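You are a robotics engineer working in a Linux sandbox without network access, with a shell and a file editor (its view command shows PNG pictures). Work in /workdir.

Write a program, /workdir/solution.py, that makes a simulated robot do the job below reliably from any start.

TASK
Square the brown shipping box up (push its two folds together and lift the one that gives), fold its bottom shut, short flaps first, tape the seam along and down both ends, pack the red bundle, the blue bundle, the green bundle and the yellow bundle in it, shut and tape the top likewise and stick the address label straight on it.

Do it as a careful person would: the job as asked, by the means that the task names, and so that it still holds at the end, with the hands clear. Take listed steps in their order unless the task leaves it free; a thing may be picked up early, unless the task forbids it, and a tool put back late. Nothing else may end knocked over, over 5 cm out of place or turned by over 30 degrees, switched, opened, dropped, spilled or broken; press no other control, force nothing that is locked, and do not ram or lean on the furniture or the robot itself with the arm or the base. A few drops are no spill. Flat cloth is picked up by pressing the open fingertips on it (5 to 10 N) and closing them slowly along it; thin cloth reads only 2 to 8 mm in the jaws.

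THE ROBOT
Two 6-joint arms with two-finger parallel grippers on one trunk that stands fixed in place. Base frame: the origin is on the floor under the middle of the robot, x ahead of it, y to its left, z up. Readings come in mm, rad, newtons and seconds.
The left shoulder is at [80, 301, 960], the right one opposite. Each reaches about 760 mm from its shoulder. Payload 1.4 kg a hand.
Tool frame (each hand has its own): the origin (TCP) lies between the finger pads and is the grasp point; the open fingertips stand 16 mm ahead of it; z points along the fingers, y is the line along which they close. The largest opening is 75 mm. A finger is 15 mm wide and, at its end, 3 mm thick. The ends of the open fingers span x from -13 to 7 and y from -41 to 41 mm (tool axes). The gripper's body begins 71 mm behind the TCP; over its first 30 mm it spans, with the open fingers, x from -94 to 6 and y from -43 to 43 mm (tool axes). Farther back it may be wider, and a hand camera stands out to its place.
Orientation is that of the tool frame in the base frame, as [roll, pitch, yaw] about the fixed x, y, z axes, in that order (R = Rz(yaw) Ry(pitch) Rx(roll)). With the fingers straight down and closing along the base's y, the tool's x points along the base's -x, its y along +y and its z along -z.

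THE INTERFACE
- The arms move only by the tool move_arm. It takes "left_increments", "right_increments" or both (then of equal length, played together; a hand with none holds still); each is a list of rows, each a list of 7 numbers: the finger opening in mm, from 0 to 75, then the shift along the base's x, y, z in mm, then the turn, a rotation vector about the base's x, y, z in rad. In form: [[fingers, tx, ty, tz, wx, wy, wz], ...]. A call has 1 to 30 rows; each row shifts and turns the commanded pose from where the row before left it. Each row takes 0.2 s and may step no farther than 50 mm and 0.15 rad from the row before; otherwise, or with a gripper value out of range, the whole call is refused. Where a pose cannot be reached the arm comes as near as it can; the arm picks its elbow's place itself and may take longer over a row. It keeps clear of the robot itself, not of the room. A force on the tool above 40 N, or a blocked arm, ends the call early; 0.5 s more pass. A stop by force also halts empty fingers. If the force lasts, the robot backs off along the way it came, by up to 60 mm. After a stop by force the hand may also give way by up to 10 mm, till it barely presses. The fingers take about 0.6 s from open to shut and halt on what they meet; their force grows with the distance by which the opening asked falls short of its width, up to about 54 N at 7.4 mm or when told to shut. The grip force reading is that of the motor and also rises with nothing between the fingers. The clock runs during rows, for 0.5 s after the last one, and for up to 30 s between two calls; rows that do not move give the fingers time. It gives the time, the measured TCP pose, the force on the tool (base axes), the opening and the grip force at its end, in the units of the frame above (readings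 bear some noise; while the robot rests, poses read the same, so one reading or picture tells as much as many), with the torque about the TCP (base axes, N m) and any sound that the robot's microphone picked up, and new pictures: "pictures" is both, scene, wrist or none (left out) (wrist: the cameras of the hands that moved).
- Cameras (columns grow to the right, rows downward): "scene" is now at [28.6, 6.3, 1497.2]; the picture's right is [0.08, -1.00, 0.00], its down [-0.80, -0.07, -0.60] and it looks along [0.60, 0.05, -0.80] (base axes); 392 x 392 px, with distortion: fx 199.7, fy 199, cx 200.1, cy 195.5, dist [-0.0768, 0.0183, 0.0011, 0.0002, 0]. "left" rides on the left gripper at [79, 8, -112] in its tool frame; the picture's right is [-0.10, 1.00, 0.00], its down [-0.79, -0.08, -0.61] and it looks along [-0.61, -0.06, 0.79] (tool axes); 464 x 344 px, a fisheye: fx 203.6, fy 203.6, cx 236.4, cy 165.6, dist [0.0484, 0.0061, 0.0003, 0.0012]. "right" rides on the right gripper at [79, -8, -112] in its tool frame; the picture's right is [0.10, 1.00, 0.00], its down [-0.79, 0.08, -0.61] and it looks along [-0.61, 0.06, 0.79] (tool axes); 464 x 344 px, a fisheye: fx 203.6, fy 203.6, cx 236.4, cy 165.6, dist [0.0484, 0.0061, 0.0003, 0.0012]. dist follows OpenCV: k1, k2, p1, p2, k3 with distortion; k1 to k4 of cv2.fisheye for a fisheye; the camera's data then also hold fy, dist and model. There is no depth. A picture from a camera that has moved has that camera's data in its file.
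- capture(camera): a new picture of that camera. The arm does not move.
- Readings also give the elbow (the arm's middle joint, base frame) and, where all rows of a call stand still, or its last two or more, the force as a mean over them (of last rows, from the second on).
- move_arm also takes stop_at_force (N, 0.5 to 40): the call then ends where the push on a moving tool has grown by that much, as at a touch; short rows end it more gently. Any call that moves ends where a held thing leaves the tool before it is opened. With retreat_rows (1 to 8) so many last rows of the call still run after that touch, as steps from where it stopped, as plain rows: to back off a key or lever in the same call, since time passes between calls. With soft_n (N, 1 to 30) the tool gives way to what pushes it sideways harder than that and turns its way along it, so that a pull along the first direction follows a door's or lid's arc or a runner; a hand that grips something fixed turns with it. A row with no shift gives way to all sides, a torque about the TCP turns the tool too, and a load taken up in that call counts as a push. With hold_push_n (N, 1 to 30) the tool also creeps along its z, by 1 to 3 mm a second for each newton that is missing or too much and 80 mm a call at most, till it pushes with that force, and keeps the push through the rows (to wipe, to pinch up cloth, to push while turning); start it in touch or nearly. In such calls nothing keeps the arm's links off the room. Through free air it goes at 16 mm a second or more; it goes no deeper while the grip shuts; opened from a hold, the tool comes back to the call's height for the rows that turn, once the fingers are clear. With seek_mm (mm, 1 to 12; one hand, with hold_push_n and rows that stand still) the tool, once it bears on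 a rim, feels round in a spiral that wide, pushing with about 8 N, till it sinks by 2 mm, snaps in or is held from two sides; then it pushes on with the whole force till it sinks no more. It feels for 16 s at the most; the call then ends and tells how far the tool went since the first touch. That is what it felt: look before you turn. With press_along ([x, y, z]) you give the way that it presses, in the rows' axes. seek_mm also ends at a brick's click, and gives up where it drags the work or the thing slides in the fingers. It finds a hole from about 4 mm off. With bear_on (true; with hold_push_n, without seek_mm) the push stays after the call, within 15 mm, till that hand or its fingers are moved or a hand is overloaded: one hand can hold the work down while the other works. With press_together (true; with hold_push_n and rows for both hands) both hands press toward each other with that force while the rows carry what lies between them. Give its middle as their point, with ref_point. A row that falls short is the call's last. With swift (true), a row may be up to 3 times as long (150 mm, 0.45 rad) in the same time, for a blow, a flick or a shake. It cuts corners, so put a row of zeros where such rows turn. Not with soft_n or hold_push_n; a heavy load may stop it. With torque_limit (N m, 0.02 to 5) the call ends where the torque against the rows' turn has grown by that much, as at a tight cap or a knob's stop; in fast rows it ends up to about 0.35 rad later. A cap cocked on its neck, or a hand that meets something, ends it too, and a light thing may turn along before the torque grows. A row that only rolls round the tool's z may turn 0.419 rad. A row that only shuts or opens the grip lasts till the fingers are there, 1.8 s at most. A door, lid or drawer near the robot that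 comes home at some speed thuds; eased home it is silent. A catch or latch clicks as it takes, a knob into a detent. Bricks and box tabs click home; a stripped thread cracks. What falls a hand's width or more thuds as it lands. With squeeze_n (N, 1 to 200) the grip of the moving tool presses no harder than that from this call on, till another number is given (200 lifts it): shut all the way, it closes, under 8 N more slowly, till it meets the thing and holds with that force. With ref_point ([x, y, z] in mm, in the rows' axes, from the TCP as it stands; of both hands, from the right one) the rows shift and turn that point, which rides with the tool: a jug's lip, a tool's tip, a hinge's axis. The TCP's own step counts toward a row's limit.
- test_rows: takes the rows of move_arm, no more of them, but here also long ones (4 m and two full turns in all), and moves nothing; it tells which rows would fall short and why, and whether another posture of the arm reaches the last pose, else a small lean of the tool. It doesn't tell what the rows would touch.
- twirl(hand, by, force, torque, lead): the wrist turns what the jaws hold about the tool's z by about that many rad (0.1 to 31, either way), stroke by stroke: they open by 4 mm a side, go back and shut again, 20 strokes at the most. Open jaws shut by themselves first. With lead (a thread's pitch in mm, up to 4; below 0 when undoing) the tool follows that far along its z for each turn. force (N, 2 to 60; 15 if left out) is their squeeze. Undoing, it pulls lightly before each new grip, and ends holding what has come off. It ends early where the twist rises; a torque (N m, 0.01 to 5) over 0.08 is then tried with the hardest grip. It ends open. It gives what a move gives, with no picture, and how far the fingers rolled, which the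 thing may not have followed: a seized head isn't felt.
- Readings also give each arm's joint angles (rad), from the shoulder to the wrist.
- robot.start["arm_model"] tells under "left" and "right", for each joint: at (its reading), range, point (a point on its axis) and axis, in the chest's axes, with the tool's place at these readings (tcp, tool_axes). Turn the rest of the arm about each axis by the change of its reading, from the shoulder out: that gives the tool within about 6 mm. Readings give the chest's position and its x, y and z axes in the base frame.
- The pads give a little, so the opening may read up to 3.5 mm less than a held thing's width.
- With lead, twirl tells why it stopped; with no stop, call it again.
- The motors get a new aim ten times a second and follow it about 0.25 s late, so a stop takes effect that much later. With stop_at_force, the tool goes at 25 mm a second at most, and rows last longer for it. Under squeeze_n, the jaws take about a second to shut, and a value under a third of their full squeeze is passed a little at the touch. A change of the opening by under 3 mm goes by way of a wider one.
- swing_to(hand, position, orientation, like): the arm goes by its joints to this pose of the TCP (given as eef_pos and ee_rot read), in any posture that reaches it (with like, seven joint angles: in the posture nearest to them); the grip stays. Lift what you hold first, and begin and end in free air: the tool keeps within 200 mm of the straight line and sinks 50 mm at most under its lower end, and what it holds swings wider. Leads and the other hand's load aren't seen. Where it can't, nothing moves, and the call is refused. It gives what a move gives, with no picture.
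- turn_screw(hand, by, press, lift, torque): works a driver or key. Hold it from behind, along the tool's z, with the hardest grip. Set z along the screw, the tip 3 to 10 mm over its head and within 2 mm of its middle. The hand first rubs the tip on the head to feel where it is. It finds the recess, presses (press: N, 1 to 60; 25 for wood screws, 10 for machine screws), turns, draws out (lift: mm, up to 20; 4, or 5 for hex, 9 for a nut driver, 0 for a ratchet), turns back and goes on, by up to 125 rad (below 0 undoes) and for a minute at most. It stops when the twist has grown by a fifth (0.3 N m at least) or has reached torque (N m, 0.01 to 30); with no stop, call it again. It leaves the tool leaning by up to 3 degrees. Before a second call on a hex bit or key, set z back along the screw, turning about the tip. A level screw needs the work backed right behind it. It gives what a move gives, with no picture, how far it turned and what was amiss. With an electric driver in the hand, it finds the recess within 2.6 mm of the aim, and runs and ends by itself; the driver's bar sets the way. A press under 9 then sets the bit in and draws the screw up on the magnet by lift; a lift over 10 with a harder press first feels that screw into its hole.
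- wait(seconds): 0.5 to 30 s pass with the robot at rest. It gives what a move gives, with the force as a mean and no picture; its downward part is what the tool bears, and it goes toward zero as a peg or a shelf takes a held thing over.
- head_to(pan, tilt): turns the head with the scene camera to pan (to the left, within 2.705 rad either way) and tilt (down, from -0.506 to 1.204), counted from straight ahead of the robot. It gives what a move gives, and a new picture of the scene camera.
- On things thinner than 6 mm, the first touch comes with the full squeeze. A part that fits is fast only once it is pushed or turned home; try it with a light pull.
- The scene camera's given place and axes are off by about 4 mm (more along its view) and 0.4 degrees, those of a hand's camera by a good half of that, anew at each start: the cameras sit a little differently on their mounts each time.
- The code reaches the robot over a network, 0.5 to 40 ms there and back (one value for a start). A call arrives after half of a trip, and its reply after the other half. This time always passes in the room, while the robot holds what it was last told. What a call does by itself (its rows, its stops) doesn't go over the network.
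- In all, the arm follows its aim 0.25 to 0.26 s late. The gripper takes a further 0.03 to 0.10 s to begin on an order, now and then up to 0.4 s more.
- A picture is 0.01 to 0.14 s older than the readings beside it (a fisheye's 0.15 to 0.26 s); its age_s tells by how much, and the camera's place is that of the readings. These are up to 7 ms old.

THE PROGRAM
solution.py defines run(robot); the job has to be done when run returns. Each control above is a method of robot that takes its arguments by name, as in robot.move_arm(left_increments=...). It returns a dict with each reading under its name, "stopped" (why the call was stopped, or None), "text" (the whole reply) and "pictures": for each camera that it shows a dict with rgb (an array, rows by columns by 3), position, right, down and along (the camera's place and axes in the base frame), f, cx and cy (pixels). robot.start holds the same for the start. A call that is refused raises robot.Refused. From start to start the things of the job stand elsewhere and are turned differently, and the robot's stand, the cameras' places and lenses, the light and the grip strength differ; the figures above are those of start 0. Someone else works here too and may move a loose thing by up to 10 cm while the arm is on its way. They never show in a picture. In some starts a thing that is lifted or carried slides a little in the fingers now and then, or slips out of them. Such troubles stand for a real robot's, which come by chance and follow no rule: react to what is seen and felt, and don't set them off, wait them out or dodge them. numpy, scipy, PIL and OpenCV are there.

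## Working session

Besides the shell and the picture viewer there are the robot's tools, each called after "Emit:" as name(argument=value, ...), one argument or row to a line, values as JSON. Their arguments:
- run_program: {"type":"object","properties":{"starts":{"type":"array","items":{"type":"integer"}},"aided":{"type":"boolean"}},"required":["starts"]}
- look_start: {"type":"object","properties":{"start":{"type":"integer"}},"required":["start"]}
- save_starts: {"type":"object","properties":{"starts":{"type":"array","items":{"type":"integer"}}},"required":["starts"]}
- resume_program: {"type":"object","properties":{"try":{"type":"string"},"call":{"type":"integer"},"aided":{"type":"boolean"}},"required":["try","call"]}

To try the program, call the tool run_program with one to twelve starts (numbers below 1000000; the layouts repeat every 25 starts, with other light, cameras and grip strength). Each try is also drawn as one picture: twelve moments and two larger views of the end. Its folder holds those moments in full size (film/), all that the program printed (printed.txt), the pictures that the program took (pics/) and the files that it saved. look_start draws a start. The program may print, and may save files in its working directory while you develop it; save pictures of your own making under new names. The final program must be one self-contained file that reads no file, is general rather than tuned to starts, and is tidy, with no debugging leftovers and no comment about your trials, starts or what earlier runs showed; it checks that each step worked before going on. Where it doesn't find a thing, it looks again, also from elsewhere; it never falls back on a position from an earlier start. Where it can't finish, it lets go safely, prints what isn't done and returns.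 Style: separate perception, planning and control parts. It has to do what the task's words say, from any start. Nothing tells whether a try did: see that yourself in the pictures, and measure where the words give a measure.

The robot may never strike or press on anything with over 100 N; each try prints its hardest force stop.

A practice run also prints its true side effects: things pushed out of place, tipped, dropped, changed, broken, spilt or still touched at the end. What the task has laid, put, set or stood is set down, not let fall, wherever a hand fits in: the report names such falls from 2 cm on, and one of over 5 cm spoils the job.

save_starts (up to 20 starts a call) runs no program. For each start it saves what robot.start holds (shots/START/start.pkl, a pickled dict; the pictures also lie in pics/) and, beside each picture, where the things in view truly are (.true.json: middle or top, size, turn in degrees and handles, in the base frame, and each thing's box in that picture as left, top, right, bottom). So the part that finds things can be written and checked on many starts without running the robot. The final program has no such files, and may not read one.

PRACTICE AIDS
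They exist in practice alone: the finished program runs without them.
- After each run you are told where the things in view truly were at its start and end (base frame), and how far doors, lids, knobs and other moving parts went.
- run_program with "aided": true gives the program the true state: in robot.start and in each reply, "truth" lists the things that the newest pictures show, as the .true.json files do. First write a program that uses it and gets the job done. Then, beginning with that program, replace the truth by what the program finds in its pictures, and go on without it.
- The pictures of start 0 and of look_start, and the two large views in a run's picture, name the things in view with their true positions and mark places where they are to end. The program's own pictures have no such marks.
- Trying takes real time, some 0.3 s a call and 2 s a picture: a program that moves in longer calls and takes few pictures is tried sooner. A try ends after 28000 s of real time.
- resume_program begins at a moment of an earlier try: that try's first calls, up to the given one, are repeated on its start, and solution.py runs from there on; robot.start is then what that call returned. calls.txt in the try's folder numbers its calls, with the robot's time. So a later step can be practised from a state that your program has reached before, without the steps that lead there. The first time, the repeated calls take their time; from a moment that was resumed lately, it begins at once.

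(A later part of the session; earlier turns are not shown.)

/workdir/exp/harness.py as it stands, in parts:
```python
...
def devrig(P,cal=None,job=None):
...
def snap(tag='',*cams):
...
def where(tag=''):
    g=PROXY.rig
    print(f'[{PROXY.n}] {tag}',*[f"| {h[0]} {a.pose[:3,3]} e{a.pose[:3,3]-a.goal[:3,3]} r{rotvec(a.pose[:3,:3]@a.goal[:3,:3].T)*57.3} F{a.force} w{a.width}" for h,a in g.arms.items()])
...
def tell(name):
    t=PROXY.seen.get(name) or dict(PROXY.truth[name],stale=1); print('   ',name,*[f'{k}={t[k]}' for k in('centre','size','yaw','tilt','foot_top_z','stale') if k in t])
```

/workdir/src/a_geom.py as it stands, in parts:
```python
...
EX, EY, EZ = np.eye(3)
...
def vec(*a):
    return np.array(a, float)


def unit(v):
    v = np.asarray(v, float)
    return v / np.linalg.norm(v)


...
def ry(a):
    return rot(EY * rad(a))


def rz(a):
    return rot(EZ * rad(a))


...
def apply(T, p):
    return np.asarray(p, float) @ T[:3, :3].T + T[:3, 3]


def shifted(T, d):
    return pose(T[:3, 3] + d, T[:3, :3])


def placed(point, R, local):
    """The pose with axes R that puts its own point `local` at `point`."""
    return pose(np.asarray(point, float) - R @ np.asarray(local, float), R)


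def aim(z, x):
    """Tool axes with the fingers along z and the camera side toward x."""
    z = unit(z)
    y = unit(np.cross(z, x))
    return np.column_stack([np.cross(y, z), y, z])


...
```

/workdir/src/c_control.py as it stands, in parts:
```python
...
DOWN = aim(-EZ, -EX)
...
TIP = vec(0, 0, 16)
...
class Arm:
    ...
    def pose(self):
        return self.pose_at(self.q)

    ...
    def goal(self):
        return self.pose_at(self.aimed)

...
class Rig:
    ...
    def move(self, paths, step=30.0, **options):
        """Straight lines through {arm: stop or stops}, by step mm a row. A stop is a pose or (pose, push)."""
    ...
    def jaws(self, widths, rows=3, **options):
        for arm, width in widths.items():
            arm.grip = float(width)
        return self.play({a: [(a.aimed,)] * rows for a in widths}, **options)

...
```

```bash
cd /workdir; cat src/a_geom.py src/c_control.py
```

```text
import math
import numpy as np
import cv2
from scipy.optimize import least_squares
from scipy.spatial.transform import Rotation

# ============================================================================
# Geometry
# ============================================================================
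EX, EY, EZ = np.eye(3)
rad = math.radians
deg = math.degrees


def vec(*a):
    return np.array(a, float)


def unit(v):
    v = np.asarray(v, float)
    return v / np.linalg.norm(v)


def rot(v):
    return Rotation.from_rotvec(np.array(v, float)).as_matrix()


def rotvec(R):
    return Rotation.from_matrix(R).as_rotvec()


def rx(a):
    return rot(EX * rad(a))


def ry(a):
    return rot(EY * rad(a))


def rz(a):
    return rot(EZ * rad(a))


def pose(p=(0, 0, 0), R=None):
    T = np.eye(4)
    T[:3, 3] = p
    if R is not None:
        T[:3, :3] = R
    return T


def inv(T):
    return pose(-T[:3, :3].T @ T[:3, 3], T[:3, :3].T)


def apply(T, p):
    return np.asarray(p, float) @ T[:3, :3].T + T[:3, 3]


def shifted(T, d):
    return pose(T[:3, 3] + d, T[:3, :3])


def placed(point, R, local):
    """The pose with axes R that puts its own point `local` at `point`."""
    return pose(np.asarray(point, float) - R @ np.asarray(local, float), R)


def aim(z, x):
    """Tool axes with the fingers along z and the camera side toward x."""
    z = unit(z)
    y = unit(np.cross(z, x))
    return np.column_stack([np.cross(y, z), y, z])


def blend(A, B, s):
    w = rotvec(B[:3, :3] @ A[:3, :3].T)
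    return pose(A[:3, 3] + s * (B[:3, 3] - A[:3, 3]), rot(w * s) @ A[:3, :3])


def gap(A, B):
    """Distance (mm) and angle (rad) between two poses."""
    return (float(np.linalg.norm(A[:3, 3] - B[:3, 3])),
            float(np.linalg.norm(rotvec(B[:3, :3] @ A[:3, :3].T))))


def wrap(a, period=360.0):
    return (a + period / 2) % period - period / 2


class Chain:
    """Kinematics of one arm, from the robot's own description."""
    USED = [0, 1, 3, 4, 5, 6]

    def __init__(self, model, chest):
        u = self.USED
        self.at = np.array(model["at"])[u]
        self.lo, self.hi = np.array(model["range"])[u].T
        self.lo[2] = 0.34  # the robot won't stretch its elbow any farther
        self.points = np.array(model["point"])[u] + chest
        self.axes = np.array([unit(model["axis"][i]) for i in u])
        self.skews = [np.cross(np.eye(3), a) for a in self.axes]
        U, _, Vt = np.linalg.svd(np.array(model["tool_axes"]).T)
        self.tool = pose(np.array(model["tcp"]) + chest, U @ Vt)

    def forward(self, q):
        """Tool pose, and a point on and the direction of each joint axis."""
        R, t = np.eye(3), np.zeros(3)
        points, axes = [], []
        for p, a, K, d in zip(self.points, self.axes, self.skews, q - self.at):
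            points.append(R @ p + t)
            axes.append(R @ a)
            Q = np.eye(3) + math.sin(d) * K + (1 - math.cos(d)) * K @ K
            R, t = R @ Q, t + R @ (p - Q @ p)
        return pose(t, R) @ self.tool, np.array(points), np.array(axes)

    def jacobian(self, q):
        T, points, axes = self.forward(q)
        return T, np.vstack([np.cross(axes, T[:3, 3] - points).T, axes.T])

    def inverse(self, goal, q, bias=0.0, rounds=40):
        """Readings near q (the joints lie bias off them) for a pose, and the miss in mm."""
        q = np.array(q, float)
        weight = vec(1, 1, 1, 200, 200, 200)
        for _ in range(rounds):
            T, J = self.jacobian(q + bias)
            e = weight * np.r_[goal[:3, 3] - T[:3, 3], rotvec(goal[:3, :3] @ T[:3, :3].T)]
            if np.linalg.norm(e) < 0.2:
                break
            J = J * weight[:, None]
            step = np.linalg.solve(J.T @ J + 30 * np.eye(6), J.T @ e)
            q = np.clip(q + step * min(1, 0.5 / np.abs(step).max()), self.lo, self.hi)
        return q, float(np.linalg.norm(e))

    def margin(self, q):
        return float(np.minimum(q - self.lo, self.hi - q).min())


class View:
    """One picture with its lens and its camera's pose."""

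    def __init__(self, picture):
        self.rgb = np.asarray(picture["rgb"], np.uint8)
        U, _, Vt = np.linalg.svd(np.column_stack([picture[k] for k in ("right", "down", "along")]))
        self.pose = pose(picture["position"], U @ Vt)
        self.focal = vec(picture["f"], picture.get("fy", picture["f"]))
        self.centre = vec(picture["cx"], picture["cy"])
        self.fisheye = picture.get("model") == "fisheye"
        self.dist = np.r_[picture.get("dist", []), np.zeros(5)][:5]

    def _bend(self, xy):
        k1, k2, p1, p2, k3 = self.dist
        x, y = xy[..., 0], xy[..., 1]
        r2 = np.minimum(x * x + y * y, 4.0)
        g = 1 + r2 * (k1 + r2 * (k2 + r2 * k3))
        return np.stack([x * g + 2 * p1 * x * y + p2 * (r2 + 2 * x * x),
                         y * g + p1 * (r2 + 2 * y * y) + 2 * p2 * x * y], -1)

    def _fish(self, a):
        k, a2 = self.dist, a * a
        return a * (1 + a2 * (k[0] + a2 * (k[1] + a2 * (k[2] + a2 * k[3]))))

    def project(self, points, camera=None):
        c = apply(inv(self.pose if camera is None else camera), points)
        if self.fisheye:
            r = np.maximum(np.hypot(c[..., 0], c[..., 1]), 1e-9)
            xy = c[..., :2] * (self._fish(np.arctan2(r, c[..., 2])) / r)[..., None]
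        else:
            xy = self._bend(c[..., :2] / np.maximum(c[..., 2:], 1.0))
        return xy * self.focal + self.centre

    def rays(self, pixels):
        seen = (np.asarray(pixels, float) - self.centre) / self.focal
        if self.fisheye:
            r = np.maximum(np.linalg.norm(seen, axis=-1, keepdims=True), 1e-9)
            a = r.copy()
            for _ in range(12):
                a -= 0.75 * (self._fish(a) - r)
            d = np.concatenate([seen / r * np.sin(a), np.cos(a)], -1)
        else:
            xy = seen.copy()
            for _ in range(12):
                xy -= self._bend(xy) - seen
            d = np.concatenate([xy, np.ones_like(xy[..., :1])], -1)
            d /= np.linalg.norm(d, axis=-1, keepdims=True)
        return d @ self.pose[:3, :3].T

    def on_plane(self, pixels, point, normal=EZ):
        d, o = self.rays(pixels), self.pose[:3, 3]
        return o + d * ((np.asarray(point) - o) @ normal / (d @ normal))[..., None]

    def at_height(self, pixels, z):
        return self.on_plane(pixels, EZ * z)

    def sample(self, points, image=None):
        """The picture's colours at a grid of points in space."""
        uv = self.project(points).astype(np.float32)
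        return cv2.remap(self.rgb if image is None else image, uv[..., 0], uv[..., 1], cv2.INTER_LINEAR)
class Block:
    """A cuboid, for judging clearances."""

    def __init__(self, place, size):
        self.place, self.half = place, np.asarray(size, float) / 2

    def distance(self, points):
        d = np.abs(apply(inv(self.place), points)) - self.half
        return np.linalg.norm(np.maximum(d, 0), axis=-1) + np.minimum(d.max(-1), 0)


def lattice(xs, ys, zs):
    return np.stack(np.meshgrid(xs, ys, zs, indexing="ij"), -1).reshape(-1, 3).astype(float)


def hand_outline(width):
    """Points on the fingers, the gripper's body and the camera, in the tool frame."""
    parts = []
    for s in np.linspace(0, 1, 8):
        across = np.linspace(width / 2, width / 2 + 3 + 27 * s, 2 + int(2 * s))
        parts.append(lattice(np.linspace(-13 - 77 * s, 6, 3 + int(6 * s)), np.r_[across, -across], [16 - 71 * s]))
    parts.append(lattice(np.linspace(-94, 6, 9), np.linspace(-45, 45, 8), [-71, -86, -101]))
    turn = np.linspace(0, 2 * np.pi, 12, endpoint=False)
    parts += [np.c_[34 * np.cos(turn) - 44, 34 * np.sin(turn), np.full(12, z)] for z in range(-115, -210, -15)]
    parts.append(lattice([73, 85, 97], [-14, 0, 14], [-103, -115, -127]))
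    parts.append(lattice(np.arange(10, 70, 12), [-5, 5], [-118]))
    return np.vstack(parts)




# ============================================================================
# Control
# ============================================================================
HANDS = ("left", "right")
DOWN = aim(-EZ, -EX)
OPEN, SHUT = 75.0, 0.0
TIP = vec(0, 0, 16)


class Trouble(Exception):
    """A step can't be done or didn't work."""


class Arm:
    """One arm: its calibrated kinematics, its readings and what it was last told."""
    FLEX = np.radians([0, 0.055, 0.02, 0.45, 0, 0])      # unsensed bending, rad per N m
    PLAY = np.radians([0, 0, 0, 0, 0.3, 0.45])           # play that a load takes up
    LAG = vec(5, 7, 10, 10, 11, 10) / 1000               # how far friction lets a joint trail,
    LOAD_LAG = vec(1.5, 1.5, 1.5, 6, 6, 6) / 1000        # and by how much more for each N m
    DROOP = vec(0, 2, 5, 0, 0, 0) / 1000
    STIFFNESS = vec(80, 80, 80, 10, 10, 10)              # N m per rad

    def __init__(self, name, model, reply):
        self.name = name
        self.side = 1 if name == "left" else -1
        self.chain = Chain(model, np.array(reply["chest position"]))
        self.offsets, self.shift, self.mount = np.zeros(6), np.zeros(3), np.eye(4)
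        self.load = None                    # (middle in the tool frame, weight)
        self.push = np.zeros(3)             # force to exert, in base axes,
        self.push_point = TIP               # at this point of the tool
        self.pushing = np.zeros(3)
        self.trim = np.zeros(6)
        self.read(reply)
        self.grip = min(self.width, OPEN)
        self.rebase()

    def read(self, reply):
        n = self.name
        self.q = np.array(reply[n + "_joint angles"])[Chain.USED]
        self.reported = pose(reply[n + "_eef_pos"], Rotation.from_euler("xyz", reply[n + "_ee_rot"]).as_matrix())
        self.force = np.array(reply.get(n + "_mean force", reply[n + "_ft_force"]))
        self.width = reply[n + "_grip_width"]

    def rebase(self):
        """Take the arm's aim to be where it now stands."""
        self.aimed, self.trend = self.q.copy(), np.zeros(6)
        self.told = self.chain.forward(self.q + self.yielding(self.q))[0]

    def torques(self, q, own=True):
        T, points, axes = self.chain.forward(q)
        weights = [(apply(T, self.load[0]), self.load[1], 6)] if self.load else []
        if own:
            weights += [(apply(T, (-40, 0, -110)), 8.8, 6), (points[4], 3.9, 4),
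                        (points[3], 5.9, 3), (points[2], 12.8, 2)]
        torque = np.zeros(6)
        for place, newtons, joints in weights:
            lever = (place - points[:joints]) / 1000
            torque[:joints] += newtons * (lever[:, 0] * axes[:joints, 1] - lever[:, 1] * axes[:joints, 0])
        return torque

    def sag(self, q):
        torque = self.torques(q)
        return self.FLEX * torque + self.PLAY * np.tanh(torque / 0.1)

    def yielding(self, q):
        """How far beyond q the motors have to aim in order to rest at q."""
        T, points, axes = self.chain.forward(q)
        pushing = np.cross(axes, apply(T, self.push_point) - points) @ self.pushing / 1000
        friction = (self.LAG + self.LOAD_LAG * np.abs(pushing - self.torques(q))) * self.trend
        return self.trim - self.DROOP + friction + (pushing - self.torques(q, own=False)) / self.STIFFNESS

    def pose_at(self, q):
        return shifted(self.chain.forward(q + self.offsets + self.sag(q))[0], self.shift)

    @property
    def pose(self):
        return self.pose_at(self.q)

    @property
    def goal(self):
        return self.pose_at(self.aimed)

    def solve(self, T, seed=None):
        """Joint readings that put the true tool at T, and the miss in mm."""
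        q = self.aimed if seed is None else seed
        for _ in range(2):
            q, miss = self.chain.inverse(shifted(T, -self.shift), q, self.offsets + self.sag(q))
        return q, miss

    def posture(self, T):
        """As solve, but from scratch: the usual elbow-up posture."""
        d = T[:3, 3] - 170 * T[:3, 2] - self.chain.points[0]
        turn = math.atan2(d[1], d[0]) * self.chain.axes[0, 2]
        best = None
        for pitch, roll in ((0.6, 0), (0.3, 1.5), (0.3, -1.5), (-0.5, 0)):
            found = self.solve(T, vec(turn, 0.5, 1.5, pitch, 1.57, roll))
            if best is None or found[1] < best[1]:
                best = found
            if best[1] < 1:
                break
        return best

    def row(self, q, push=None):
        """The next row of a move, so that the joints come to rest at q."""
        if push is not None:
            self.push = push
        self.trend = np.clip(self.trend + (q - self.aimed) / 0.006, -1, 1)
        self.trim = self.trim * math.exp(-np.abs(q - self.aimed).max() / 0.5)
        self.aimed = q
        change = self.push - self.pushing
        self.pushing = self.pushing + change * min(1, 3.0 / max(np.linalg.norm(change), 0.1))
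        ahead = np.clip(q + self.yielding(q), self.chain.lo, self.chain.hi)
        T, before = self.chain.forward(ahead)[0], self.told
        far, turn = gap(before, T)
        self.told = T = blend(before, T, min(1, 49 / max(far, 1), 0.147 / max(turn, 0.01)))
        return [float(v) for v in (self.grip, *(T[:3, 3] - before[:3, 3]), *rotvec(T[:3, :3] @ before[:3, :3].T))]


class Rig:
    """Both arms and the cameras, in true (calibrated) coordinates."""

    def __init__(self, robot):
        self.robot = robot
        self.arms = {h: Arm(h, robot.start["arm_model"][h], robot.start) for h in HANDS}
        self.left, self.right = self.arms["left"], self.arms["right"]
        self.head_mount = np.eye(4)
        self.reply = robot.start

    def note(self, reply):
        if "left_eef_pos" in reply:
            self.reply = reply
            for arm in self.arms.values():
                arm.read(reply)
        return reply

    def view(self, camera):
        view = View(self.note(self.robot.capture(camera=camera))["pictures"][camera])
        if camera == "scene":
            view.pose = view.pose @ self.head_mount
        else:
            arm = self.arms[camera]
            view.pose = arm.pose @ inv(arm.reported) @ view.pose @ arm.mount
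        return view

    def play(self, tracks, rest=0, **options):
        """Run tracks ({arm: [(joints, push), ...]}) together. False if the robot stopped them."""
        count = max(len(t) for t in tracks.values()) + rest
        for first in range(0, count, 30):
            steps = range(first, min(first + 30, count))
            rows = {a.name + "_increments": [a.row(*t[min(i, len(t) - 1)]) for i in steps] for a, t in tracks.items()}
            reply = self.note(self.robot.move_arm(**rows, **options))
            for arm in tracks:
                if reply["stopped"] or arm.name + " hand out of reach" in reply["text"]:
                    arm.rebase()
            if reply["stopped"]:
                return False
        return True

    def move(self, paths, step=30.0, **options):
        """Straight lines through {arm: stop or stops}, by step mm a row. A stop is a pose or (pose, push)."""
        stops = {a: [(a.goal, a.push)] for a in paths}
        for arm, path in paths.items():
            for stop in path if isinstance(path, list) else [path]:
                stops[arm].append(stop if isinstance(stop, tuple) else (stop, stops[arm][-1][1]))
        tracks = {a: [(a.aimed, a.push)] for a in paths}
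        for k in range(1, max(len(p) for p in stops.values())):
            legs = {a: (*p[min(k - 1, len(p) - 1)], *p[min(k, len(p) - 1)]) for a, p in stops.items()}
            far, turn = np.max([gap(A, B) for A, _, B, _ in legs.values()], axis=0)
            count = max(1, math.ceil(max(far / step, turn / min(0.12, step / 200))))
            for arm, (A, push_a, B, push_b) in legs.items():
                for s in np.arange(1, count + 1) / count:
                    q, miss = arm.solve(blend(A, B, s), tracks[arm][-1][0])
                    if miss > 12:
                        raise Trouble(f"the {arm.name} arm can't reach {B[:3, 3].round()}")
                    tracks[arm].append((q, (1 - s) * np.asarray(push_a) + s * np.asarray(push_b)))
        return self.play({a: t[1:] for a, t in tracks.items()}, **options)

    def swing(self, goals, step=42.0, **options):
        """Go by the joints to tool poses ({arm: pose})."""
        ends, count = {}, 1
        for arm, T in goals.items():
            ends[arm], miss = arm.posture(T)
            if miss > 12:
                raise Trouble(f"the {arm.name} arm can't reach {T[:3, 3].round()}")
            way = [arm.pose_at(q) for q in np.linspace(arm.aimed, ends[arm], 9)]
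            far, turn = 8 * np.max([gap(A, B) for A, B in zip(way, way[1:])], axis=0)
            count = max(count, math.ceil(max(far / step, turn / min(0.12, step / 200))))
        return self.play({a: list(zip(np.linspace(a.aimed, q, count + 1)[1:])) for a, q in ends.items()}, **options)

    def jaws(self, widths, rows=3, **options):
        for arm, width in widths.items():
            arm.grip = float(width)
        return self.play({a: [(a.aimed,)] * rows for a in widths}, **options)

    def settle(self, *arms, within=2.0, rounds=2):
        """In free air: take out what the arms still lie off their goals."""
        for _ in range(rounds):
            off = [a for a in arms if max(np.multiply(gap(a.pose, a.goal), (1, 120))) > within]
            if not off:
                return
            for arm in off:
                arm.trim = arm.trim + 0.8 * (arm.aimed - arm.q)
            self.play({a: [(a.aimed,)] for a in off})
```

```bash
cd /workdir; cat mk.py dry.py out.sh; cat exp/harness.py exp/model.py
```

```text
# usage: mk.py exp/file.py [try call]   -> builds solution.py (dev build)
import sys,glob,pickle,base64
src=''.join(open(f).read() for f in sorted(glob.glob('/workdir/src/*.py')))
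st,n0='',0
if len(sys.argv)>2:
    d=sorted(glob.glob(f'/workdir/runs/{sys.argv[2]}*'))[0]; n0=int(sys.argv[3])
    st=base64.b64encode([r for r in pickle.load(open(d+'/log.pkl','rb')) if r['n']==n0][0]['state']).decode()
s=src+open('/workdir/exp/model.py').read()+f'N0={n0}\nSTATE={st!r}\n'+open('/workdir/exp/harness.py').read()+open(sys.argv[1]).read()
compile(s,'solution.py','exec'); open('/workdir/solution.py','w').write(s)
# kinematic dry run of solution.py: dry.py START | dry.py TRY CALL
exec(open('/workdir/dev.py').read())
import runpy
if len(sys.argv)>2:
    L=load(sys.argv[1]); L=[r for r in L if r['n']<=int(sys.argv[2])]; s=dict([r for r in L if 'left_eef_pos' in r][-1]); s['truth']=list({t['name']:t for r in L for t in r.get('truth') or []}.values()); s['pictures']=start(0)['pictures']
else: s=start(int(sys.argv[1])); s['truth']=list(truth0(int(sys.argv[1])).values())
class Fake:
    Refused=RuntimeError
    def __init__(f): f.start=s; f.r=dict(s); f.C=chains(); f.q={h:np.array(s[h+'_joint angles'])[Chain.USED] for h in HANDS}; f.T={h:f.C[h].forward(f.q[h])[0] for h in HANDS}; f.m={h:f.q[h].copy() for h in HANDS}
    def capture(f,camera): return dict(f.r,pictures={camera:s['pictures'][camera]})
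    def wait(f,**k): return dict(f.r,pictures={})
    def head_to(f,**k): return f.capture('scene')
    def move_arm(f,**k):
        for h in HANDS:
            for r in k.get(h+'_increments',[]):
                f.T[h]=pose(f.T[h][:3,3]+r[1:4],rot(r[4:])@f.T[h][:3,:3]); f.q[h],e=f.C[h].inverse(f.T[h],f.q[h]); f.r[h+'_grip_width']=r[0]
                f.m[h]=np.clip(f.m[h],f.q[h]-Arm.LAG,f.q[h]+Arm.LAG)
            T=f.C[h].forward(f.m[h])[0]; f.r[h+'_eef_pos']=list(T[:3,3]); f.r[h+'_ee_rot']=list(Rotation.from_matrix(T[:3,:3]).as_euler('xyz')); f.r[h+'_joint angles']=list(np.insert(f.m[h],2,0))
        f.r['text']=''; f.r['stopped']=None
        return dict(f.r,pictures={})
os.makedirs('/workdir/tmp/dry',exist_ok=True); os.chdir('/workdir/tmp/dry'); runpy.run_path('/workdir/solution.py')['run'](Fake())
o=open('out.txt').read(); print(o[o.index('Traceback'):][-900:] if 'Traceback' in o else 'dry ok '+o.split('\n')[-2])
cd /workdir; rm -f tmp/a.png; d=$(ls -d runs/$1* | tail -1); echo $d; sed 's/  */ /g; s/\[ /[/g; s/ \]/]/g' $d/out.txt

# ---- development harness (never part of the final program) ----
import pickle, sys, traceback, base64, time as _time
np.set_printoptions(precision=1, suppress=True, linewidth=170)
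class Proxy:
    def __init__(s,robot):
        s._r=robot; s.start=dict(robot.start); s.start.setdefault('arm_model',MODEL); s.Refused=robot.Refused; s.log=[]; s.truth={}; s.n=N0; s.rig=None; s.job=None; s._keep(robot.start,'start',{})
    def _keep(s,r,name,kw):
        s.seen={}
        for t in r.get('truth',[]) or []: s.seen[t['name'].replace('brown shipping box','').strip() or 'box']=t
        s.truth.update(s.seen); s.log.append(dict(r,call=name,kw=kw,n=s.n))
    def state(s):
        if s.rig is None: return None
        st={h:{k:v for k,v in a.__dict__.items() if k!='chain'} for h,a in s.rig.arms.items()}; st['head']=s.rig.head_mount
        st['job']={k:v for k,v in s.job.__dict__.items() if k not in('rig','left','right','robot')} if s.job is not None else {}
        return pickle.dumps(_plain(st))
    def mark(s):
        if 'state' not in s.log[-1]: s.log[-1]['state']=s.state()
    def __getattr__(s,name):
        f=getattr(s._r,name)
        def g(**kw):
            s.mark(); s.n+=1
            r=f(**kw); s._keep(r,name,kw)
            if r.get('stopped'): print(f'  [{s.n}] STOP',r['stopped'])
            for l in r['text'].split('\n'):
                if not l.startswith(('left_','right_','time','chest','head','left joints allow','right joints allow','pictures','truth','camera')) and l.strip() and name!='capture': print(f'  [{s.n}] !',l[:200])
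            return r
        return g
def _plain(x):
    if isinstance(x,dict): return {k:_plain(v) for k,v in x.items()}
    if isinstance(x,(list,tuple)): return type(x)(_plain(v) for v in x)
    if type(x).__name__ in globals() and hasattr(x,'__dict__'): return {'__class':type(x).__name__,**_plain(x.__dict__)}
    return x
def _rich(x):
    if isinstance(x,dict):
        d={k:_rich(v) for k,v in x.items() if k!='__class'}
        if '__class' not in x: return d
        c=globals()[x['__class']]; o=c.__new__(c); o.__dict__.update(d); return o
    if isinstance(x,(list,tuple)): return type(x)(_rich(v) for v in x)
    return x
CAL={0:dict(left=([-.49,-.55,.11,1.71,-.85,-5.49],[8.5,-3.8,1.5]),right=([.06,-.25,.41,-.21,.59,2.06],[-1,.6,2.5])),
     2:dict(left=([-.47,-.08,-.59,-3.37,-.81,-1.26],[-14.7,0,6.9]),right=([.18,-.34,0,-3.26,1.57,-1.94],[-12.7,3.7,6.2])),
     6:dict(left=([.17,-.42,.82,1.95,.43,-.94],[13.6,.2,3.6]),right=([-.17,-.12,-.74,1.98,-.4,-.58],[7.8,2,2.5]))}
def devrig(P,cal=None,job=None):
    g=job.rig if job else Rig(P); P.rig=g; P.job=job
    if cal is not None:
        for h,a in g.arms.items(): a.offsets=np.radians(CAL[cal][h][0]); a.shift=vec(*CAL[cal][h][1])
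    if STATE:
        st=_rich(pickle.loads(base64.b64decode(STATE)))
        for h,a in g.arms.items(): a.__dict__.update(st[h])
        g.head_mount=st['head']
        if job: job.__dict__.update(st['job'])
    return g
def snap(tag='',*cams):
    P=PROXY; seen={}
    for c in cams or ('scene',):
        P.capture(camera=c); P.log[-1]['tag']=tag; seen.update(P.seen)
    out=[]
    for k,t in sorted(seen.items()):
        if 'now' in t: out.append(''.join(w[0] for w in k.replace('back','k').split())+'=%.0f'%t['now'])
        elif k=='box': out.append(f"box{t['centre']} yaw{t['yaw']} tilt{t['tilt']}")
    print(f'[{P.n}] t={P.rig.reply["time"]} {tag}:',' '.join(out))
def true_blocks(T=None):
    T=T or PROXY.truth; out={'table':Block(pose((650,0,720)),(900,1500,40))}
    for k,t in T.items():
        if 'bundle' in k or k=='label feeder': out[k]=Block(pose(t['centre'],rz(t['yaw'])),t['size'])
        elif 'flap' in k:
            d=unit(np.subtract(t['centre'],t['pivot'])); out[k]=Block(pose(t['centre'],aim(d,t['axis'])),(164 if k[0] in 'lr' else 234,4,86))
        elif 'wall' in k:
            d=unit(np.subtract(t['centre'],t['pivot'])); out[k]=Block(pose(t['centre'],aim(d,t['axis'])),(101,4,170 if k[0] in 'lr' else 240))
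        elif k=='blue tape gun' and t['centre'][2]<775:
            G=pose(t['handles'][0],rz(t['yaw'])); out['roll']=Block(G@pose((129,27,0)),(100,100,58)); out['handle']=Block(G,(122,22,32))
    return out
def near(limit=6):
    for h,a in PROXY.rig.arms.items():
        loc=hand_outline(a.width); pts=apply(a.pose,loc)
        o=[f'{k}:{d.min():.0f}@{loc[d.argmin()].round()}' for k,b in true_blocks().items() for d in [b.distance(pts)] if d.min()<limit]
        if o: print('   near',h,*o)
def where(tag=''):
    g=PROXY.rig
    print(f'[{PROXY.n}] {tag}',*[f"| {h[0]} {a.pose[:3,3]} e{a.pose[:3,3]-a.goal[:3,3]} r{rotvec(a.pose[:3,:3]@a.goal[:3,:3].T)*57.3} F{a.force} w{a.width}" for h,a in g.arms.items()])
_row=Arm.row
def _marked(a,*q): PROXY.mark(); return _row(a,*q)
Arm.row=_marked
def run(robot):
    global PROXY
    P=PROXY=Proxy(robot); old=sys.stdout; sys.stdout=open('out.txt','w',buffering=1); t0=_time.time()
    try: main(P)
    except BaseException: traceback.print_exc(file=sys.stdout)
    finally:
        P.mark(); print('END call',P.n,'real',round(_time.time()-t0),'cpu',round(_time.process_time()))
        for r in P.log:
            r['pictures']={c:dict(p,rgb=cv2.imencode('.jpg',p['rgb'],[1,96,cv2.IMWRITE_JPEG_SAMPLING_FACTOR,cv2.IMWRITE_JPEG_SAMPLING_FACTOR_444])[1]) for c,p in (r.get('pictures') or {}).items()}
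        pickle.dump(P.log,open('log.pkl','wb')); sys.stdout=old
def boxpose():
    T=PROXY.truth; f=vec(*T['box']['centre']); k=vec(*T['back wall']['centre'])
    return (f+k)/2, wrap(T['box']['yaw'],180)
ROL=vec(235,-30,0)
def gun(c,s,a,h,th):
    u=-s*math.cos(rad(th))-EZ*math.sin(rad(th)); v=-s*math.sin(rad(th))+EZ*math.cos(rad(th))
    return placed(c+s*a+EZ*h,np.column_stack([u,v,np.cross(u,v)]),ROL)
def gunpose(P):
    t=P.truth['blue tape gun']; print('   gun',{k:t[k] for k in('centre','yaw','tilt','handles','foot_top_z')})
def tell(name):
    t=PROXY.seen.get(name) or dict(PROXY.truth[name],stale=1); print('   ',name,*[f'{k}={t[k]}' for k in('centre','size','yaw','tilt','foot_top_z','stale') if k in t])
MODEL={'left': {'at': [-0.02793, 0.3084, 0.0, 1.56591, 1.2617, 1.58092, -0.04695], 'range': [[-2.58309, 3.01942], [-1.53589, 2.05949], [0.0, 0.0], [0.03491, 3.05433], [-1.53589, 1.53589], [0.03491, 3.10669], [-2.05949, 2.05949]], 'point': [[60.0, 300.0, -40.9], [80.0, 300.5, 0.0], [80.0, 300.5, 0.0], [160.1, 302.8, 251.5], [411.7, 309.8, 235.6], [451.6, 310.9, 161.8], [412.3, 310.2, 126.3]], 'axis': [[0.0, 0.0, -1.0], [-0.0279, 0.9996, 0.0], [0.0, 0.0, 0.0], [-0.0279, 0.9996, 0.0], [-0.0279, 0.9996, 0.0], [0.9996, 0.0279, 0.0057], [-0.0054, -0.0104, 0.9999]], 'slides': [False, False, False, False, False, False, False], 'tcp': [369.1, 312.4, -4.9], 'tool_axes': [[-0.9998, 0.0191, -0.0052], [0.0191, 0.9998, 0.0105], [0.0054, 0.0104, -0.9999]]}, 'right': {'at': [0.82205, 0.39305, 0.0, 1.44967, 1.29503, 1.56155, 0.81193], 'range': [[-2.58309, 3.01942], [-1.53589, 2.05949], [0.0, 0.0], [0.03491, 3.05433], [-1.53589, 1.53589], [0.03491, 3.10669], [-2.05949, 2.05949]], 'point': [[60.0, -300.0, -40.9], [73.6, -285.3, 0.0], [73.6, -285.3, 0.0], [142.4, -211.3, 243.9], [314.0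, -26.6, 235.8], [341.1, 2.6, 162.0], [314.1, -26.1, 126.5]], 'axis': [[0.0, 0.0, 1.0], [-0.7326, 0.6807, 0.0], [0.0, 0.0, 0.0], [-0.7326, 0.6807, 0.0], [-0.7326, 0.6807, 0.0], [-0.6807, -0.7326, -0.0036], [-0.0044, 0.009, -1.0]], 'slides': [False, False, False, False, False, False, False], 'tcp': [269.5, -25.3, -4.3], 'tool_axes': [[-0.9999, -0.0101, 0.0043], [-0.0101, 0.9999, 0.0091], [-0.0044, 0.009, -1.0]]}}
```

```bash
cd /workdir; cat exp/e27.py exp/e28.py; cat dev.py show.py zoom.py
```

```text
def main(P):
    g=devrig(P,6); L,R=g.left,g.right; A=(L,R)
    hold=pose((40,0,-6),aim((.17,0,-.98),EX)); G=pose((520,-400,769),rz(55))
    g.move({L:(L.goal,vec(0,0,0))},rest=4); g.move({L:shifted(L.goal,(0,40,40))}); g.swing({L:pose((350,330,1000),ry(-30)@DOWN)})
    g.move({R:shifted(R.goal,(60,-180,20))})
    g.swing({R:pose((300,-480,900),rz(45))@hold})
    G=pose((345,-355,769),rz(52))
    g.move({R:[shifted(G,(0,0,110))@hold,shifted(G,(0,0,20))@hold]}); g.move({R:G@hold},8); R.load=None; g.jaws({R:0}); g.jaws({R:55}); g.move({R:R.goal@pose((0,0,-100))}); snap('down'); gunpose(P)
    F=pose((435,-470,815)); T=F@pose((-52,-10,0),rz(20)@ry(15)@aim(EX,EY)); R.grip=24; R.push_point=TIP
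    g.swing({R:shifted(T@pose((0,0,-50)),(0,0,70))}); g.move({R:T@pose((0,0,-40))}); g.settle(R); snap('before','right'); near(15)
    g.move({R:T},8,rest=2); g.settle(R); where(); snap('at','right'); tell('address label'); near(15)
    g.jaws({R:0},rows=5); where(); snap('shut','right'); tell('address label')
    for d in ((-5,0,8),(-15,0,25),(-25,0,50),(-30,0,100)):
        g.move({R:shifted(T,d)},6,rest=2); where(); snap(str(d),'right'); tell('address label')
    snap('end')
def main(P):
    g=devrig(P,6); L,R=g.left,g.right; A=(L,R)
    C=pose((442.5,30,929),rz(-24))
    def at(p,h,x=-25): return C@pose((x-30,-55,h),rz(45)@ry(p)@aim(EX,EY))
    p=next(p for p in range(18,60,3) if R.posture(at(p,12))[1]<1); print('pitch',p)
    def info(t): where(); snap(t,'left'); tell('address label'); near()
    g.move({R:shifted(R.goal,(0,0,130))})
    g.swing({R:at(p,110),L:C@pose((10,60,25),rz(-70)@ry(-55)@DOWN)}); g.move({R:at(p,90)}); g.settle(R); info('above')
    for h in (60,35,14):
        g.move({R:at(p,h,-25+(105-math.sqrt(105**2-h*h)))},5,rest=2); info(f'h{h}')
    g.jaws({R:8},rows=4); info('open')
    g.move({R:shifted(R.goal,-C[:3,0]*20)},5,rest=2); info('back')
    g.move({R:shifted(R.goal,-C[:3,0]*30)},5,rest=2); info('back')
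    g.move({R:shifted(R.goal,(0,0,50))},10,rest=2); info('up'); snap('end')
import sys, pickle, json, glob, os
exec(open('/workdir/src/a_geom.py').read())
np.set_printoptions(precision=2, suppress=True, linewidth=170)
def start(i): return pickle.load(open(f'/workdir/shots/{i}/start.pkl','rb'))
def truth0(i):
    T={}
    for c in ['scene','left','right']:
        for t in json.load(open(f'/workdir/shots/{i}/pics/000_{c}.true.json'))['things']: T[t['name']]=t
    return T
def chains(i=0):
    s=start(i); return {h:Chain(s['arm_model'][h],np.array(s['chest position'])) for h in('left','right')}
def save(name,rgb,f=1):
    if f!=1: rgb=cv2.resize(rgb,None,fx=f,fy=f,interpolation=cv2.INTER_CUBIC)
    cv2.imwrite(f'/workdir/tmp/{name}.png',np.ascontiguousarray(rgb[...,::-1]) if rgb.ndim==3 else rgb)
def grid(ims,n):
    ims=list(ims); h=max(i.shape[0] for i in ims); w=max(i.shape[1] for i in ims)
    ims=[np.pad(i if i.ndim==3 else np.dstack([i]*3),((0,h-i.shape[0]),(0,w-i.shape[1]),(0,0))) for i in ims]
    while len(ims)%n: ims.append(np.zeros_like(ims[0]))
    return np.vstack([np.hstack(ims[r:r+n]) for r in range(0,len(ims),n)])
def ortho(v,x0,x1,y0,y1,z,res=1.0,step=50):
    X,Y=np.meshgrid(np.arange(x1,x0,-res),np.arange(y1,y0,-res),indexing='ij')
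    im=v.sample(np.dstack([X,Y,X*0+z])).copy(); o=im.copy()
    for x in range(int(np.ceil(x0/step))*step,int(x1),step):
        r=int((x1-x)/res); cv2.line(o,(0,r),(im.shape[1],r),(0,255,255))
    for y in range(int(np.ceil(y0/step))*step,int(y1),step):
        c=int((y1-y)/res); cv2.line(o,(c,0),(c,im.shape[0]),(0,255,255))
    im=cv2.addWeighted(im,.8,o,.2,0)
    for x in range(int(np.ceil(x0/step))*step,int(x1),step): cv2.putText(im,str(x),(2,int((x1-x)/res)+4),0,.35,(255,255,0))
    for y in range(int(np.ceil(y0/step))*step,int(y1),step): cv2.putText(im,str(y),(int((y1-y)/res)-14,10),0,.35,(255,255,0))
    return im
for _f in sorted(glob.glob('/workdir/src/*.py'))[1:]: exec(compile(open(_f).read(),_f,'exec'))
def rundir(name=None): return sorted(glob.glob(f'/workdir/runs/{name or ""}*'))[-1]
def load(name=None):
    L=pickle.load(open(rundir(name)+'/log.pkl','rb'))
    for r in L:
        for p in (r.get('pictures') or {}).values():
            if p['rgb'].ndim<3: p['rgb']=cv2.imdecode(p['rgb'],1)
    return L
def arms(i=0):
    s=start(i); return [Arm(h,s['arm_model'][h],s) for h in HANDS]
# usage: show.py [run] [cols] [scale] [call numbers...]  -> tmp/a.png, montage of tagged pictures
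exec(open('/workdir/dev.py').read())
a=sys.argv[1:]+['']*3; L=load(a[0] if a[0] not in('','-') else None); sel=[int(x) for x in a[3:] if x]; ims=[]
for r in L:
    if (r['n'] in sel) if sel else 'tag' in r:
        for c,p in r['pictures'].items():
            if c=='scene':
                v=View(p); u=v.project(vec(450,0,850)); k=p['f']*.58
                im=cv2.warpAffine(p['rgb'],np.float32([[k/232,0,u[0]-k],[0,k/232,u[1]-k*172/232]]),(464,344),flags=cv2.INTER_CUBIC|cv2.WARP_INVERSE_MAP)
            else: im=p['rgb'][::-1,::-1].copy()
            cv2.putText(im,f"{r['n']} {r.get('tag','')}",(4,14),0,.5,(255,255,0)); ims.append(im)
save('a',grid(ims,int(a[1] or 3)),float(a[2] or 1))
# usage: zoom.py run cols scale x0 y0 w h [calls] -> tmp/a.png: crops of tagged hand pictures (rotated 180)
exec(open('/workdir/dev.py').read())
a=sys.argv[1:]; L=load(a[0] if a[0]!='-' else None); x,y,w,h=map(int,a[3:7]); sel=[int(v) for v in a[7:]]; ims=[]
for r in L:
    if (r['n'] in sel) if sel else 'tag' in r:
        for c,p in r['pictures'].items():
            if c=='scene' and not sel: continue
            im=p['rgb'] if c=='scene' else p['rgb'][::-1,::-1]
            im=cv2.resize(im[y:y+h,x:x+w],None,fx=float(a[2]),fy=float(a[2]),interpolation=cv2.INTER_CUBIC); cv2.putText(im,f"{r['n']} {r.get('tag','')}",(4,14),0,.5,(255,255,0)); ims.append(im)
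save('a',grid(ims,int(a[1])))
```

```bash
cd /workdir
sh out.sh 035; python3 show.py 035 4 0.6
```

```text
runs/035_start6
pitch 18
[313] | l [475.3 81.4 952.5] e[-0.8 0.7 -1.5] r[0.5 -0.2 -0.1] F[-4.9 0.4 -1.] w74.6 | r [369.6 1.6 1017.9] e[-0.3 -0.5 -1.] r[0.5 -0.4 -0.4] F[-1.6 -1.9 1.7] w0.3
[314] t=480.5 above: kbf=90 ktf=2 kw=90 box[407.0, -42.0, 876.0] yaw-24.0 tilt90 fbf=90 ftf=0 lbf=90 ltf=1 lw=90
 address label centre=[415.0, 8.0, 986.0] size=[76.0, 114.0, 0.0] yaw=-89.0 tilt=32 foot_top_z=[956.0, 1016.0]
[315] | l [475.5 81.4 953.1] e[-0.5 0.6 -0.9] r[0.5 -0.3 -0.1] F[-4.7 0.2 -1.4] w74.6 | r [388.8 -3.6 991.3] e[1.7 2. 2.3] r[0.6 -0.2 0.4] F[-0.7 0.6 2.3] w0.3
[316] t=483.1 h60: kbf=90 ktf=2 kw=90 box[407.0, -42.0, 876.0] yaw-24.0 tilt90 fbf=90 ftf=0 lbf=90 ltf=1 lw=90
 address label centre=[434.0, 4.0, 960.0] size=[76.0, 114.0, 0.0] yaw=-88.0 tilt=32 foot_top_z=[930.0, 990.0]
[317] | l [475.5 81.4 953.1] e[-0.5 0.6 -0.9] r[0.5 -0.3 -0.1] F[-4.1 -0.1 -1.1] w74.6 | r [378.1 0.9 964.9] e[2.8 1.3 0.8] r[0.2 -0.3 0.3] F[0.5 -0.5 2.1] w0.3
[318] t=485.3 h35: kbf=90 ktf=2 kw=90 box[407.0, -42.0, 876.0] yaw-24.0 tilt90 fbf=90 ftf=0 lbf=90 ltf=1 lw=90
 address label centre=[429.0, 8.0, 946.0] size=[76.0, 114.0, 0.0] yaw=-88.0 tilt=18 foot_top_z=[929.0, 964.0]
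[319] | l [475.7 81.3 953.4] e[-0.3 0.6 -0.6] r[0.4 -0.4 -0.1] F[-4.4 0.2 -1.] w74.6 | r [374.1 2.2 945.5] e[3.4 0.5 2.4] r[0.6 -0.6 0.1] F[0.4 -0.3 2.9] w0.3
[320] t=487.3 h14: kbf=90 ktf=2 kw=90 box[407.0, -42.0, 876.0] yaw-24.0 tilt90 fbf=90 ftf=0 lbf=90 ltf=1 lw=90
 address label centre=[427.0, 10.0, 937.0] size=[76.0, 114.0, 0.0] yaw=-89.0 tilt=5 foot_top_z=[929.0, 944.0]
 near right front bottom flap:5@[6. -22. -35.]
[321] | l [475.7 81.3 953.4] e[-0.3 0.6 -0.6] r[0.4 -0.4 -0.1] F[-4.3 0.4 -1.] w74.6 | r [374.2 2.9 948.9] e[3.5 1.2 5.9] r[1.4 -1.2 -0.2] F[1. -0.5 2.4] w8.5
[322] t=488.9 open: kbf=90 ktf=2 kw=90 box[407.0, -41.0, 876.0] yaw-24.0 tilt90 fbf=90 ftf=0 lbf=90 ltf=1 lw=90
 address label centre=[427.0, 9.0, 936.0] size=[76.0, 114.0, 0.0] yaw=-90.0 tilt=4 foot_top_z=[929.0, 944.0]
 near right front bottom flap:4@[6. -27. -35.]
[323] | l [475.6 81.1 952.7] e[-0.4 0.3 -1.3] r[0.4 -0.2 -0.1] F[-4.2 0.5 -1.1] w74.6 | r [356.2 9.8 944.6] e[3.8 0. 1.5] r[0.7 -0.4 -0.6] F[2.9 2. -2.] w8.4
[324] t=490.9 back: kbf=90 ktf=1 kw=90 box[387.0, -36.0, 876.0] yaw-28.0 tilt90 fbf=90 ftf=0 lbf=90 ltf=1 lw=90
 address label centre=[410.0, 13.0, 934.0] size=[76.0, 114.0, 0.0] yaw=-94.0 tilt=0 foot_top_z=[929.0, 940.0]
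 near right left bottom flap:5@[6. -23. -25.] front bottom flap:1@[6. -26. -35.]
[325] | l [476.1 80.9 953.3] e[0. 0.2 -0.7] r[0.3 -0.3 -0.1] F[-4. 0.2 -0.7] w74.6 | r [327.5 23.3 945.2] e[2.4 1.3 2.1] r[0.7 -0.5 -0.3] F[2.8 2.2 -1.8] w8.4
[326] t=493.3 back: kbf=90 ktf=1 kw=90 box[354.0, -26.0, 876.0] yaw-34.0 tilt90 fbf=90 ftf=0 lbf=90 ltf=1 lw=90
 address label centre=[382.0, 20.0, 935.0] size=[76.0, 114.0, 0.0] yaw=-99.0 tilt=0 foot_top_z=[929.0, 940.0]
 near right left bottom flap:6@[6. -23. -25.] front bottom flap:2@[6. -23. -25.]
[327] | l [475.7 80.1 953.3] e[-0.4 -0.6 -0.7] r[0.3 -0.4 -0.3] F[-4.3 0.2 -0.9] w74.6 | r [325.8 22.9 992.2] e[0.8 0.9 -0.9] r[-0. -0.1 -0.2] F[0.4 -0.5 -2.8] w8.6
[328] t=495.9 up: kbf=90 ktf=1 kw=90 box[317.0, -30.0, 876.0] yaw-38.0 tilt90 fbf=90 ftf=1 lbf=90 ltf=1 lw=90
 address label centre=[375.0, 17.0, 959.0] size=[76.0, 114.0, 0.0] yaw=-105.0 tilt=32 foot_top_z=[929.0, 989.0]
[329] t=495.9 end: kbf=90 ktf=1 kw=90 box[317.0, -30.0, 876.0] yaw-38.0 tilt90 fbf=90 ftf=1 lbf=90 ltf=1 lw=90
END call 329 real 34 cpu 1
```

View /workdir/tmp/a.png

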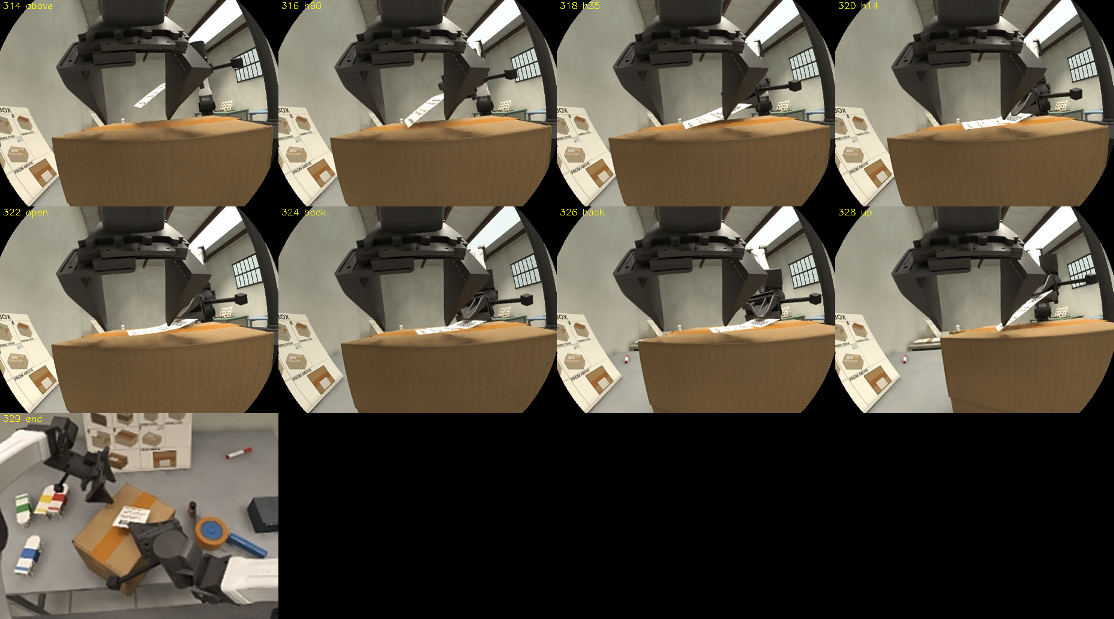

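View /workdir/start0/pics/000_scene.png

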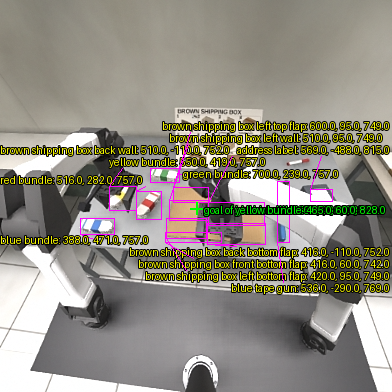

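```bash
cd /workdir; cat > exp/e29.py <<'E'
def main(P):
    g=devrig(P,6); L,R=g.left,g.right; A=(L,R)
    B=pose((427,10,929),rz(1))
    def info(t): where(); snap(t,'left'); tell('address label')
    g.move({L:shifted(L.goal,(0,10,30))}); L.grip=40
    Rl=rz(-65)@ry(-40)@DOWN
    def at(x,h,y=0): return placed(apply(B,(x,y,h)),B[:3,:3]@Rl,TIP)
    L.grip=20
    g.move({L:at(30,30)},rest=2); g.move({L:(at(30,2),vec(0,0,-1))},6); g.move({L:(at(30,2),vec(0,0,-9))},rest=5); info('pressed')
    g.jaws({R:8},rows=4); info('open')
    d=-unit(R.goal[:3,2]*(1,1,0))
    for k in range(4):
        g.move({R:shifted(R.goal,d*12)},4,rest=2); info('back')
    g.move({R:shifted(R.goal,d*30+(0,0,40))},10,rest=2); info('up')
    g.move({L:(at(30,2),vec(0,0,0))},rest=4); g.move({L:at(30,30)}); info('free')
    g.move({R:shifted(R.goal,(0,-150,0))})
    for x in (0,-35):
        g.move({L:at(x,25)}); g.move({L:at(x,2)},6); g.move({L:(at(x,2),vec(0,0,-9))},rest=5); g.move({L:(at(x,2),vec(0,0,0))},rest=3);  g.move({L:at(x,30)}); info(f'pressed {x}')
    snap('end')
E
python3 mk.py exp/e29.py 035 319 && python3 dry.py 035 319
```

```text
dry ok END call 353 real 0 cpu 1
```

Emit:
resume_program(
  try="035_start6",
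  call=319,
  aided=true,
)

```text
start 6: the program ran to its end; ended at 521 s after 34 calls; force stops 0; side effects: none; picture: runs/036_start6/film.png
truly, at the start (base frame, mm): red bundle middle [571.0, 227.0, 757.0], turned -179.0 degrees; brown shipping box inside top [415.0, 60.0, 828.0], turned -90.0 degrees; blue bundle middle [379.0, 372.0, 757.0], turned 169.0 degrees; green bundle middle [566.0, 431.0, 757.0], turned 16.0 degrees; yellow bundle middle [589.0, 305.0, 757.0], turned 177.0 degrees; address label middle [435.0, -470.0, 815.0], turned -90.0 degrees; brown shipping box back bottom flap middle [366.0, -110.0, 752.0], turned to 0.0 degrees (shut 90.0, open 0.0); brown shipping box front bottom flap middle [366.0, 60.0, 742.0], turned to 0.0 degrees (shut 90.0, open 0.0); brown shipping box left bottom flap middle [370.0, 95.0, 749.0], turned to 0.0 degrees (shut 90.0, open 0.0); brown shipping box back wall middle [460.0, -110.0, 752.0], turned to 178.0 degrees (shut 90.0, open 0.0); brown shipping box left wall middle [460.0, 95.0, 749.0], turned to 2.0 degrees (shut 90.0, open 0.0); brown shipping box back top flap middle [554.0, -110.0, 752.0], turned to 0.0 degrees (shut 90.0, open 0.0); brown shipping box front top flap middle [554.0, 60.0, 742.0], turned to 0.0 degrees (shut 90.0, open 0.0); brown shipping box left top flap middle [550.0, 95.0, 749.0], turned to 0.0 degrees (shut 90.0, open 0.0); blue tape gun middle [473.0, -326.0, 769.0], turned 2.0 degrees
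truly, at the end (base frame, mm): brown shipping box middle [408.0, -45.0, 876.0], turned -24.0 degrees; red bundle middle [606.0, 301.0, 757.0], turned 168.0 degrees; brown shipping box inside top [443.0, 34.0, 921.0], turned -24.0 degrees; blue bundle middle [379.0, 372.0, 757.0], turned 169.0 degrees; address label middle [427.0, 6.0, 929.0], turned -89.0 degrees; brown shipping box front bottom flap middle [426.0, -6.0, 927.0], turned to 90.2 degrees (shut 90.0, open 0.0); brown shipping box left bottom flap middle [372.0, 66.0, 923.0], turned to 90.0 degrees (shut 90.0, open 0.0); brown shipping box back bottom flap middle [462.0, 74.0, 927.0], turned to 90.1 degrees (shut 90.0, open 0.0); brown shipping box left wall middle [332.0, 84.0, 876.0], turned to 89.7 degrees (shut 90.0, open 0.0); brown shipping box back wall middle [479.0, 113.0, 876.0], turned to 90.3 degrees (shut 90.0, open 0.0); brown shipping box front top flap middle [408.0, -44.0, 783.0], turned to 1.3 degrees (shut 90.0, open 0.0); brown shipping box left top flap middle [333.0, 84.0, 787.0], turned to 0.9 degrees (shut 90.0, open 0.0); blue tape gun middle [393.0, -273.0, 769.0], turned 52.0 degrees; label feeder middle [461.0, -470.0, 777.0], turned -90.0 degrees
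truly, parts that move: brown shipping box back bottom flap turns from 90 (shut) to 0 (open) degrees: 0 at the start, 0 to 90.2 on the way, 90.1 at the end; brown shipping box front bottom flap turns from 90 (shut) to 0 (open) degrees: 0 at the start, 0 to 90.2 on the way, 90.2 at the end; brown shipping box left bottom flap turns from 90 (shut) to 0 (open) degrees: 0 at the start, 0 to 90 on the way, 90 at the end; brown shipping box back wall turns from 90 (shut) to 0 (open) degrees: 178 at the start, 90.3 to 178 on the way, 90.3 at the end; brown shipping box left wall turns from 90 (shut) to 0 (open) degrees: 2 at the start, 2 to 89.7 on the way, 89.7 at the end; brown shipping box back top flap turns from 90 (shut) to 0 (open) degrees: 0 at the start, 0 to 1.5 on the way, 1 at the end; brown shipping box front top flap turns from 90 (shut) to 0 (open) degrees: 0 at the start, 0 to 1.3 on the way, 1.3 at the end; brown shipping box left top flap turns from 90 (shut) to 0 (open) degrees: 0 at the start, 0 to 0.9 on the way, 0.9 at the end
```

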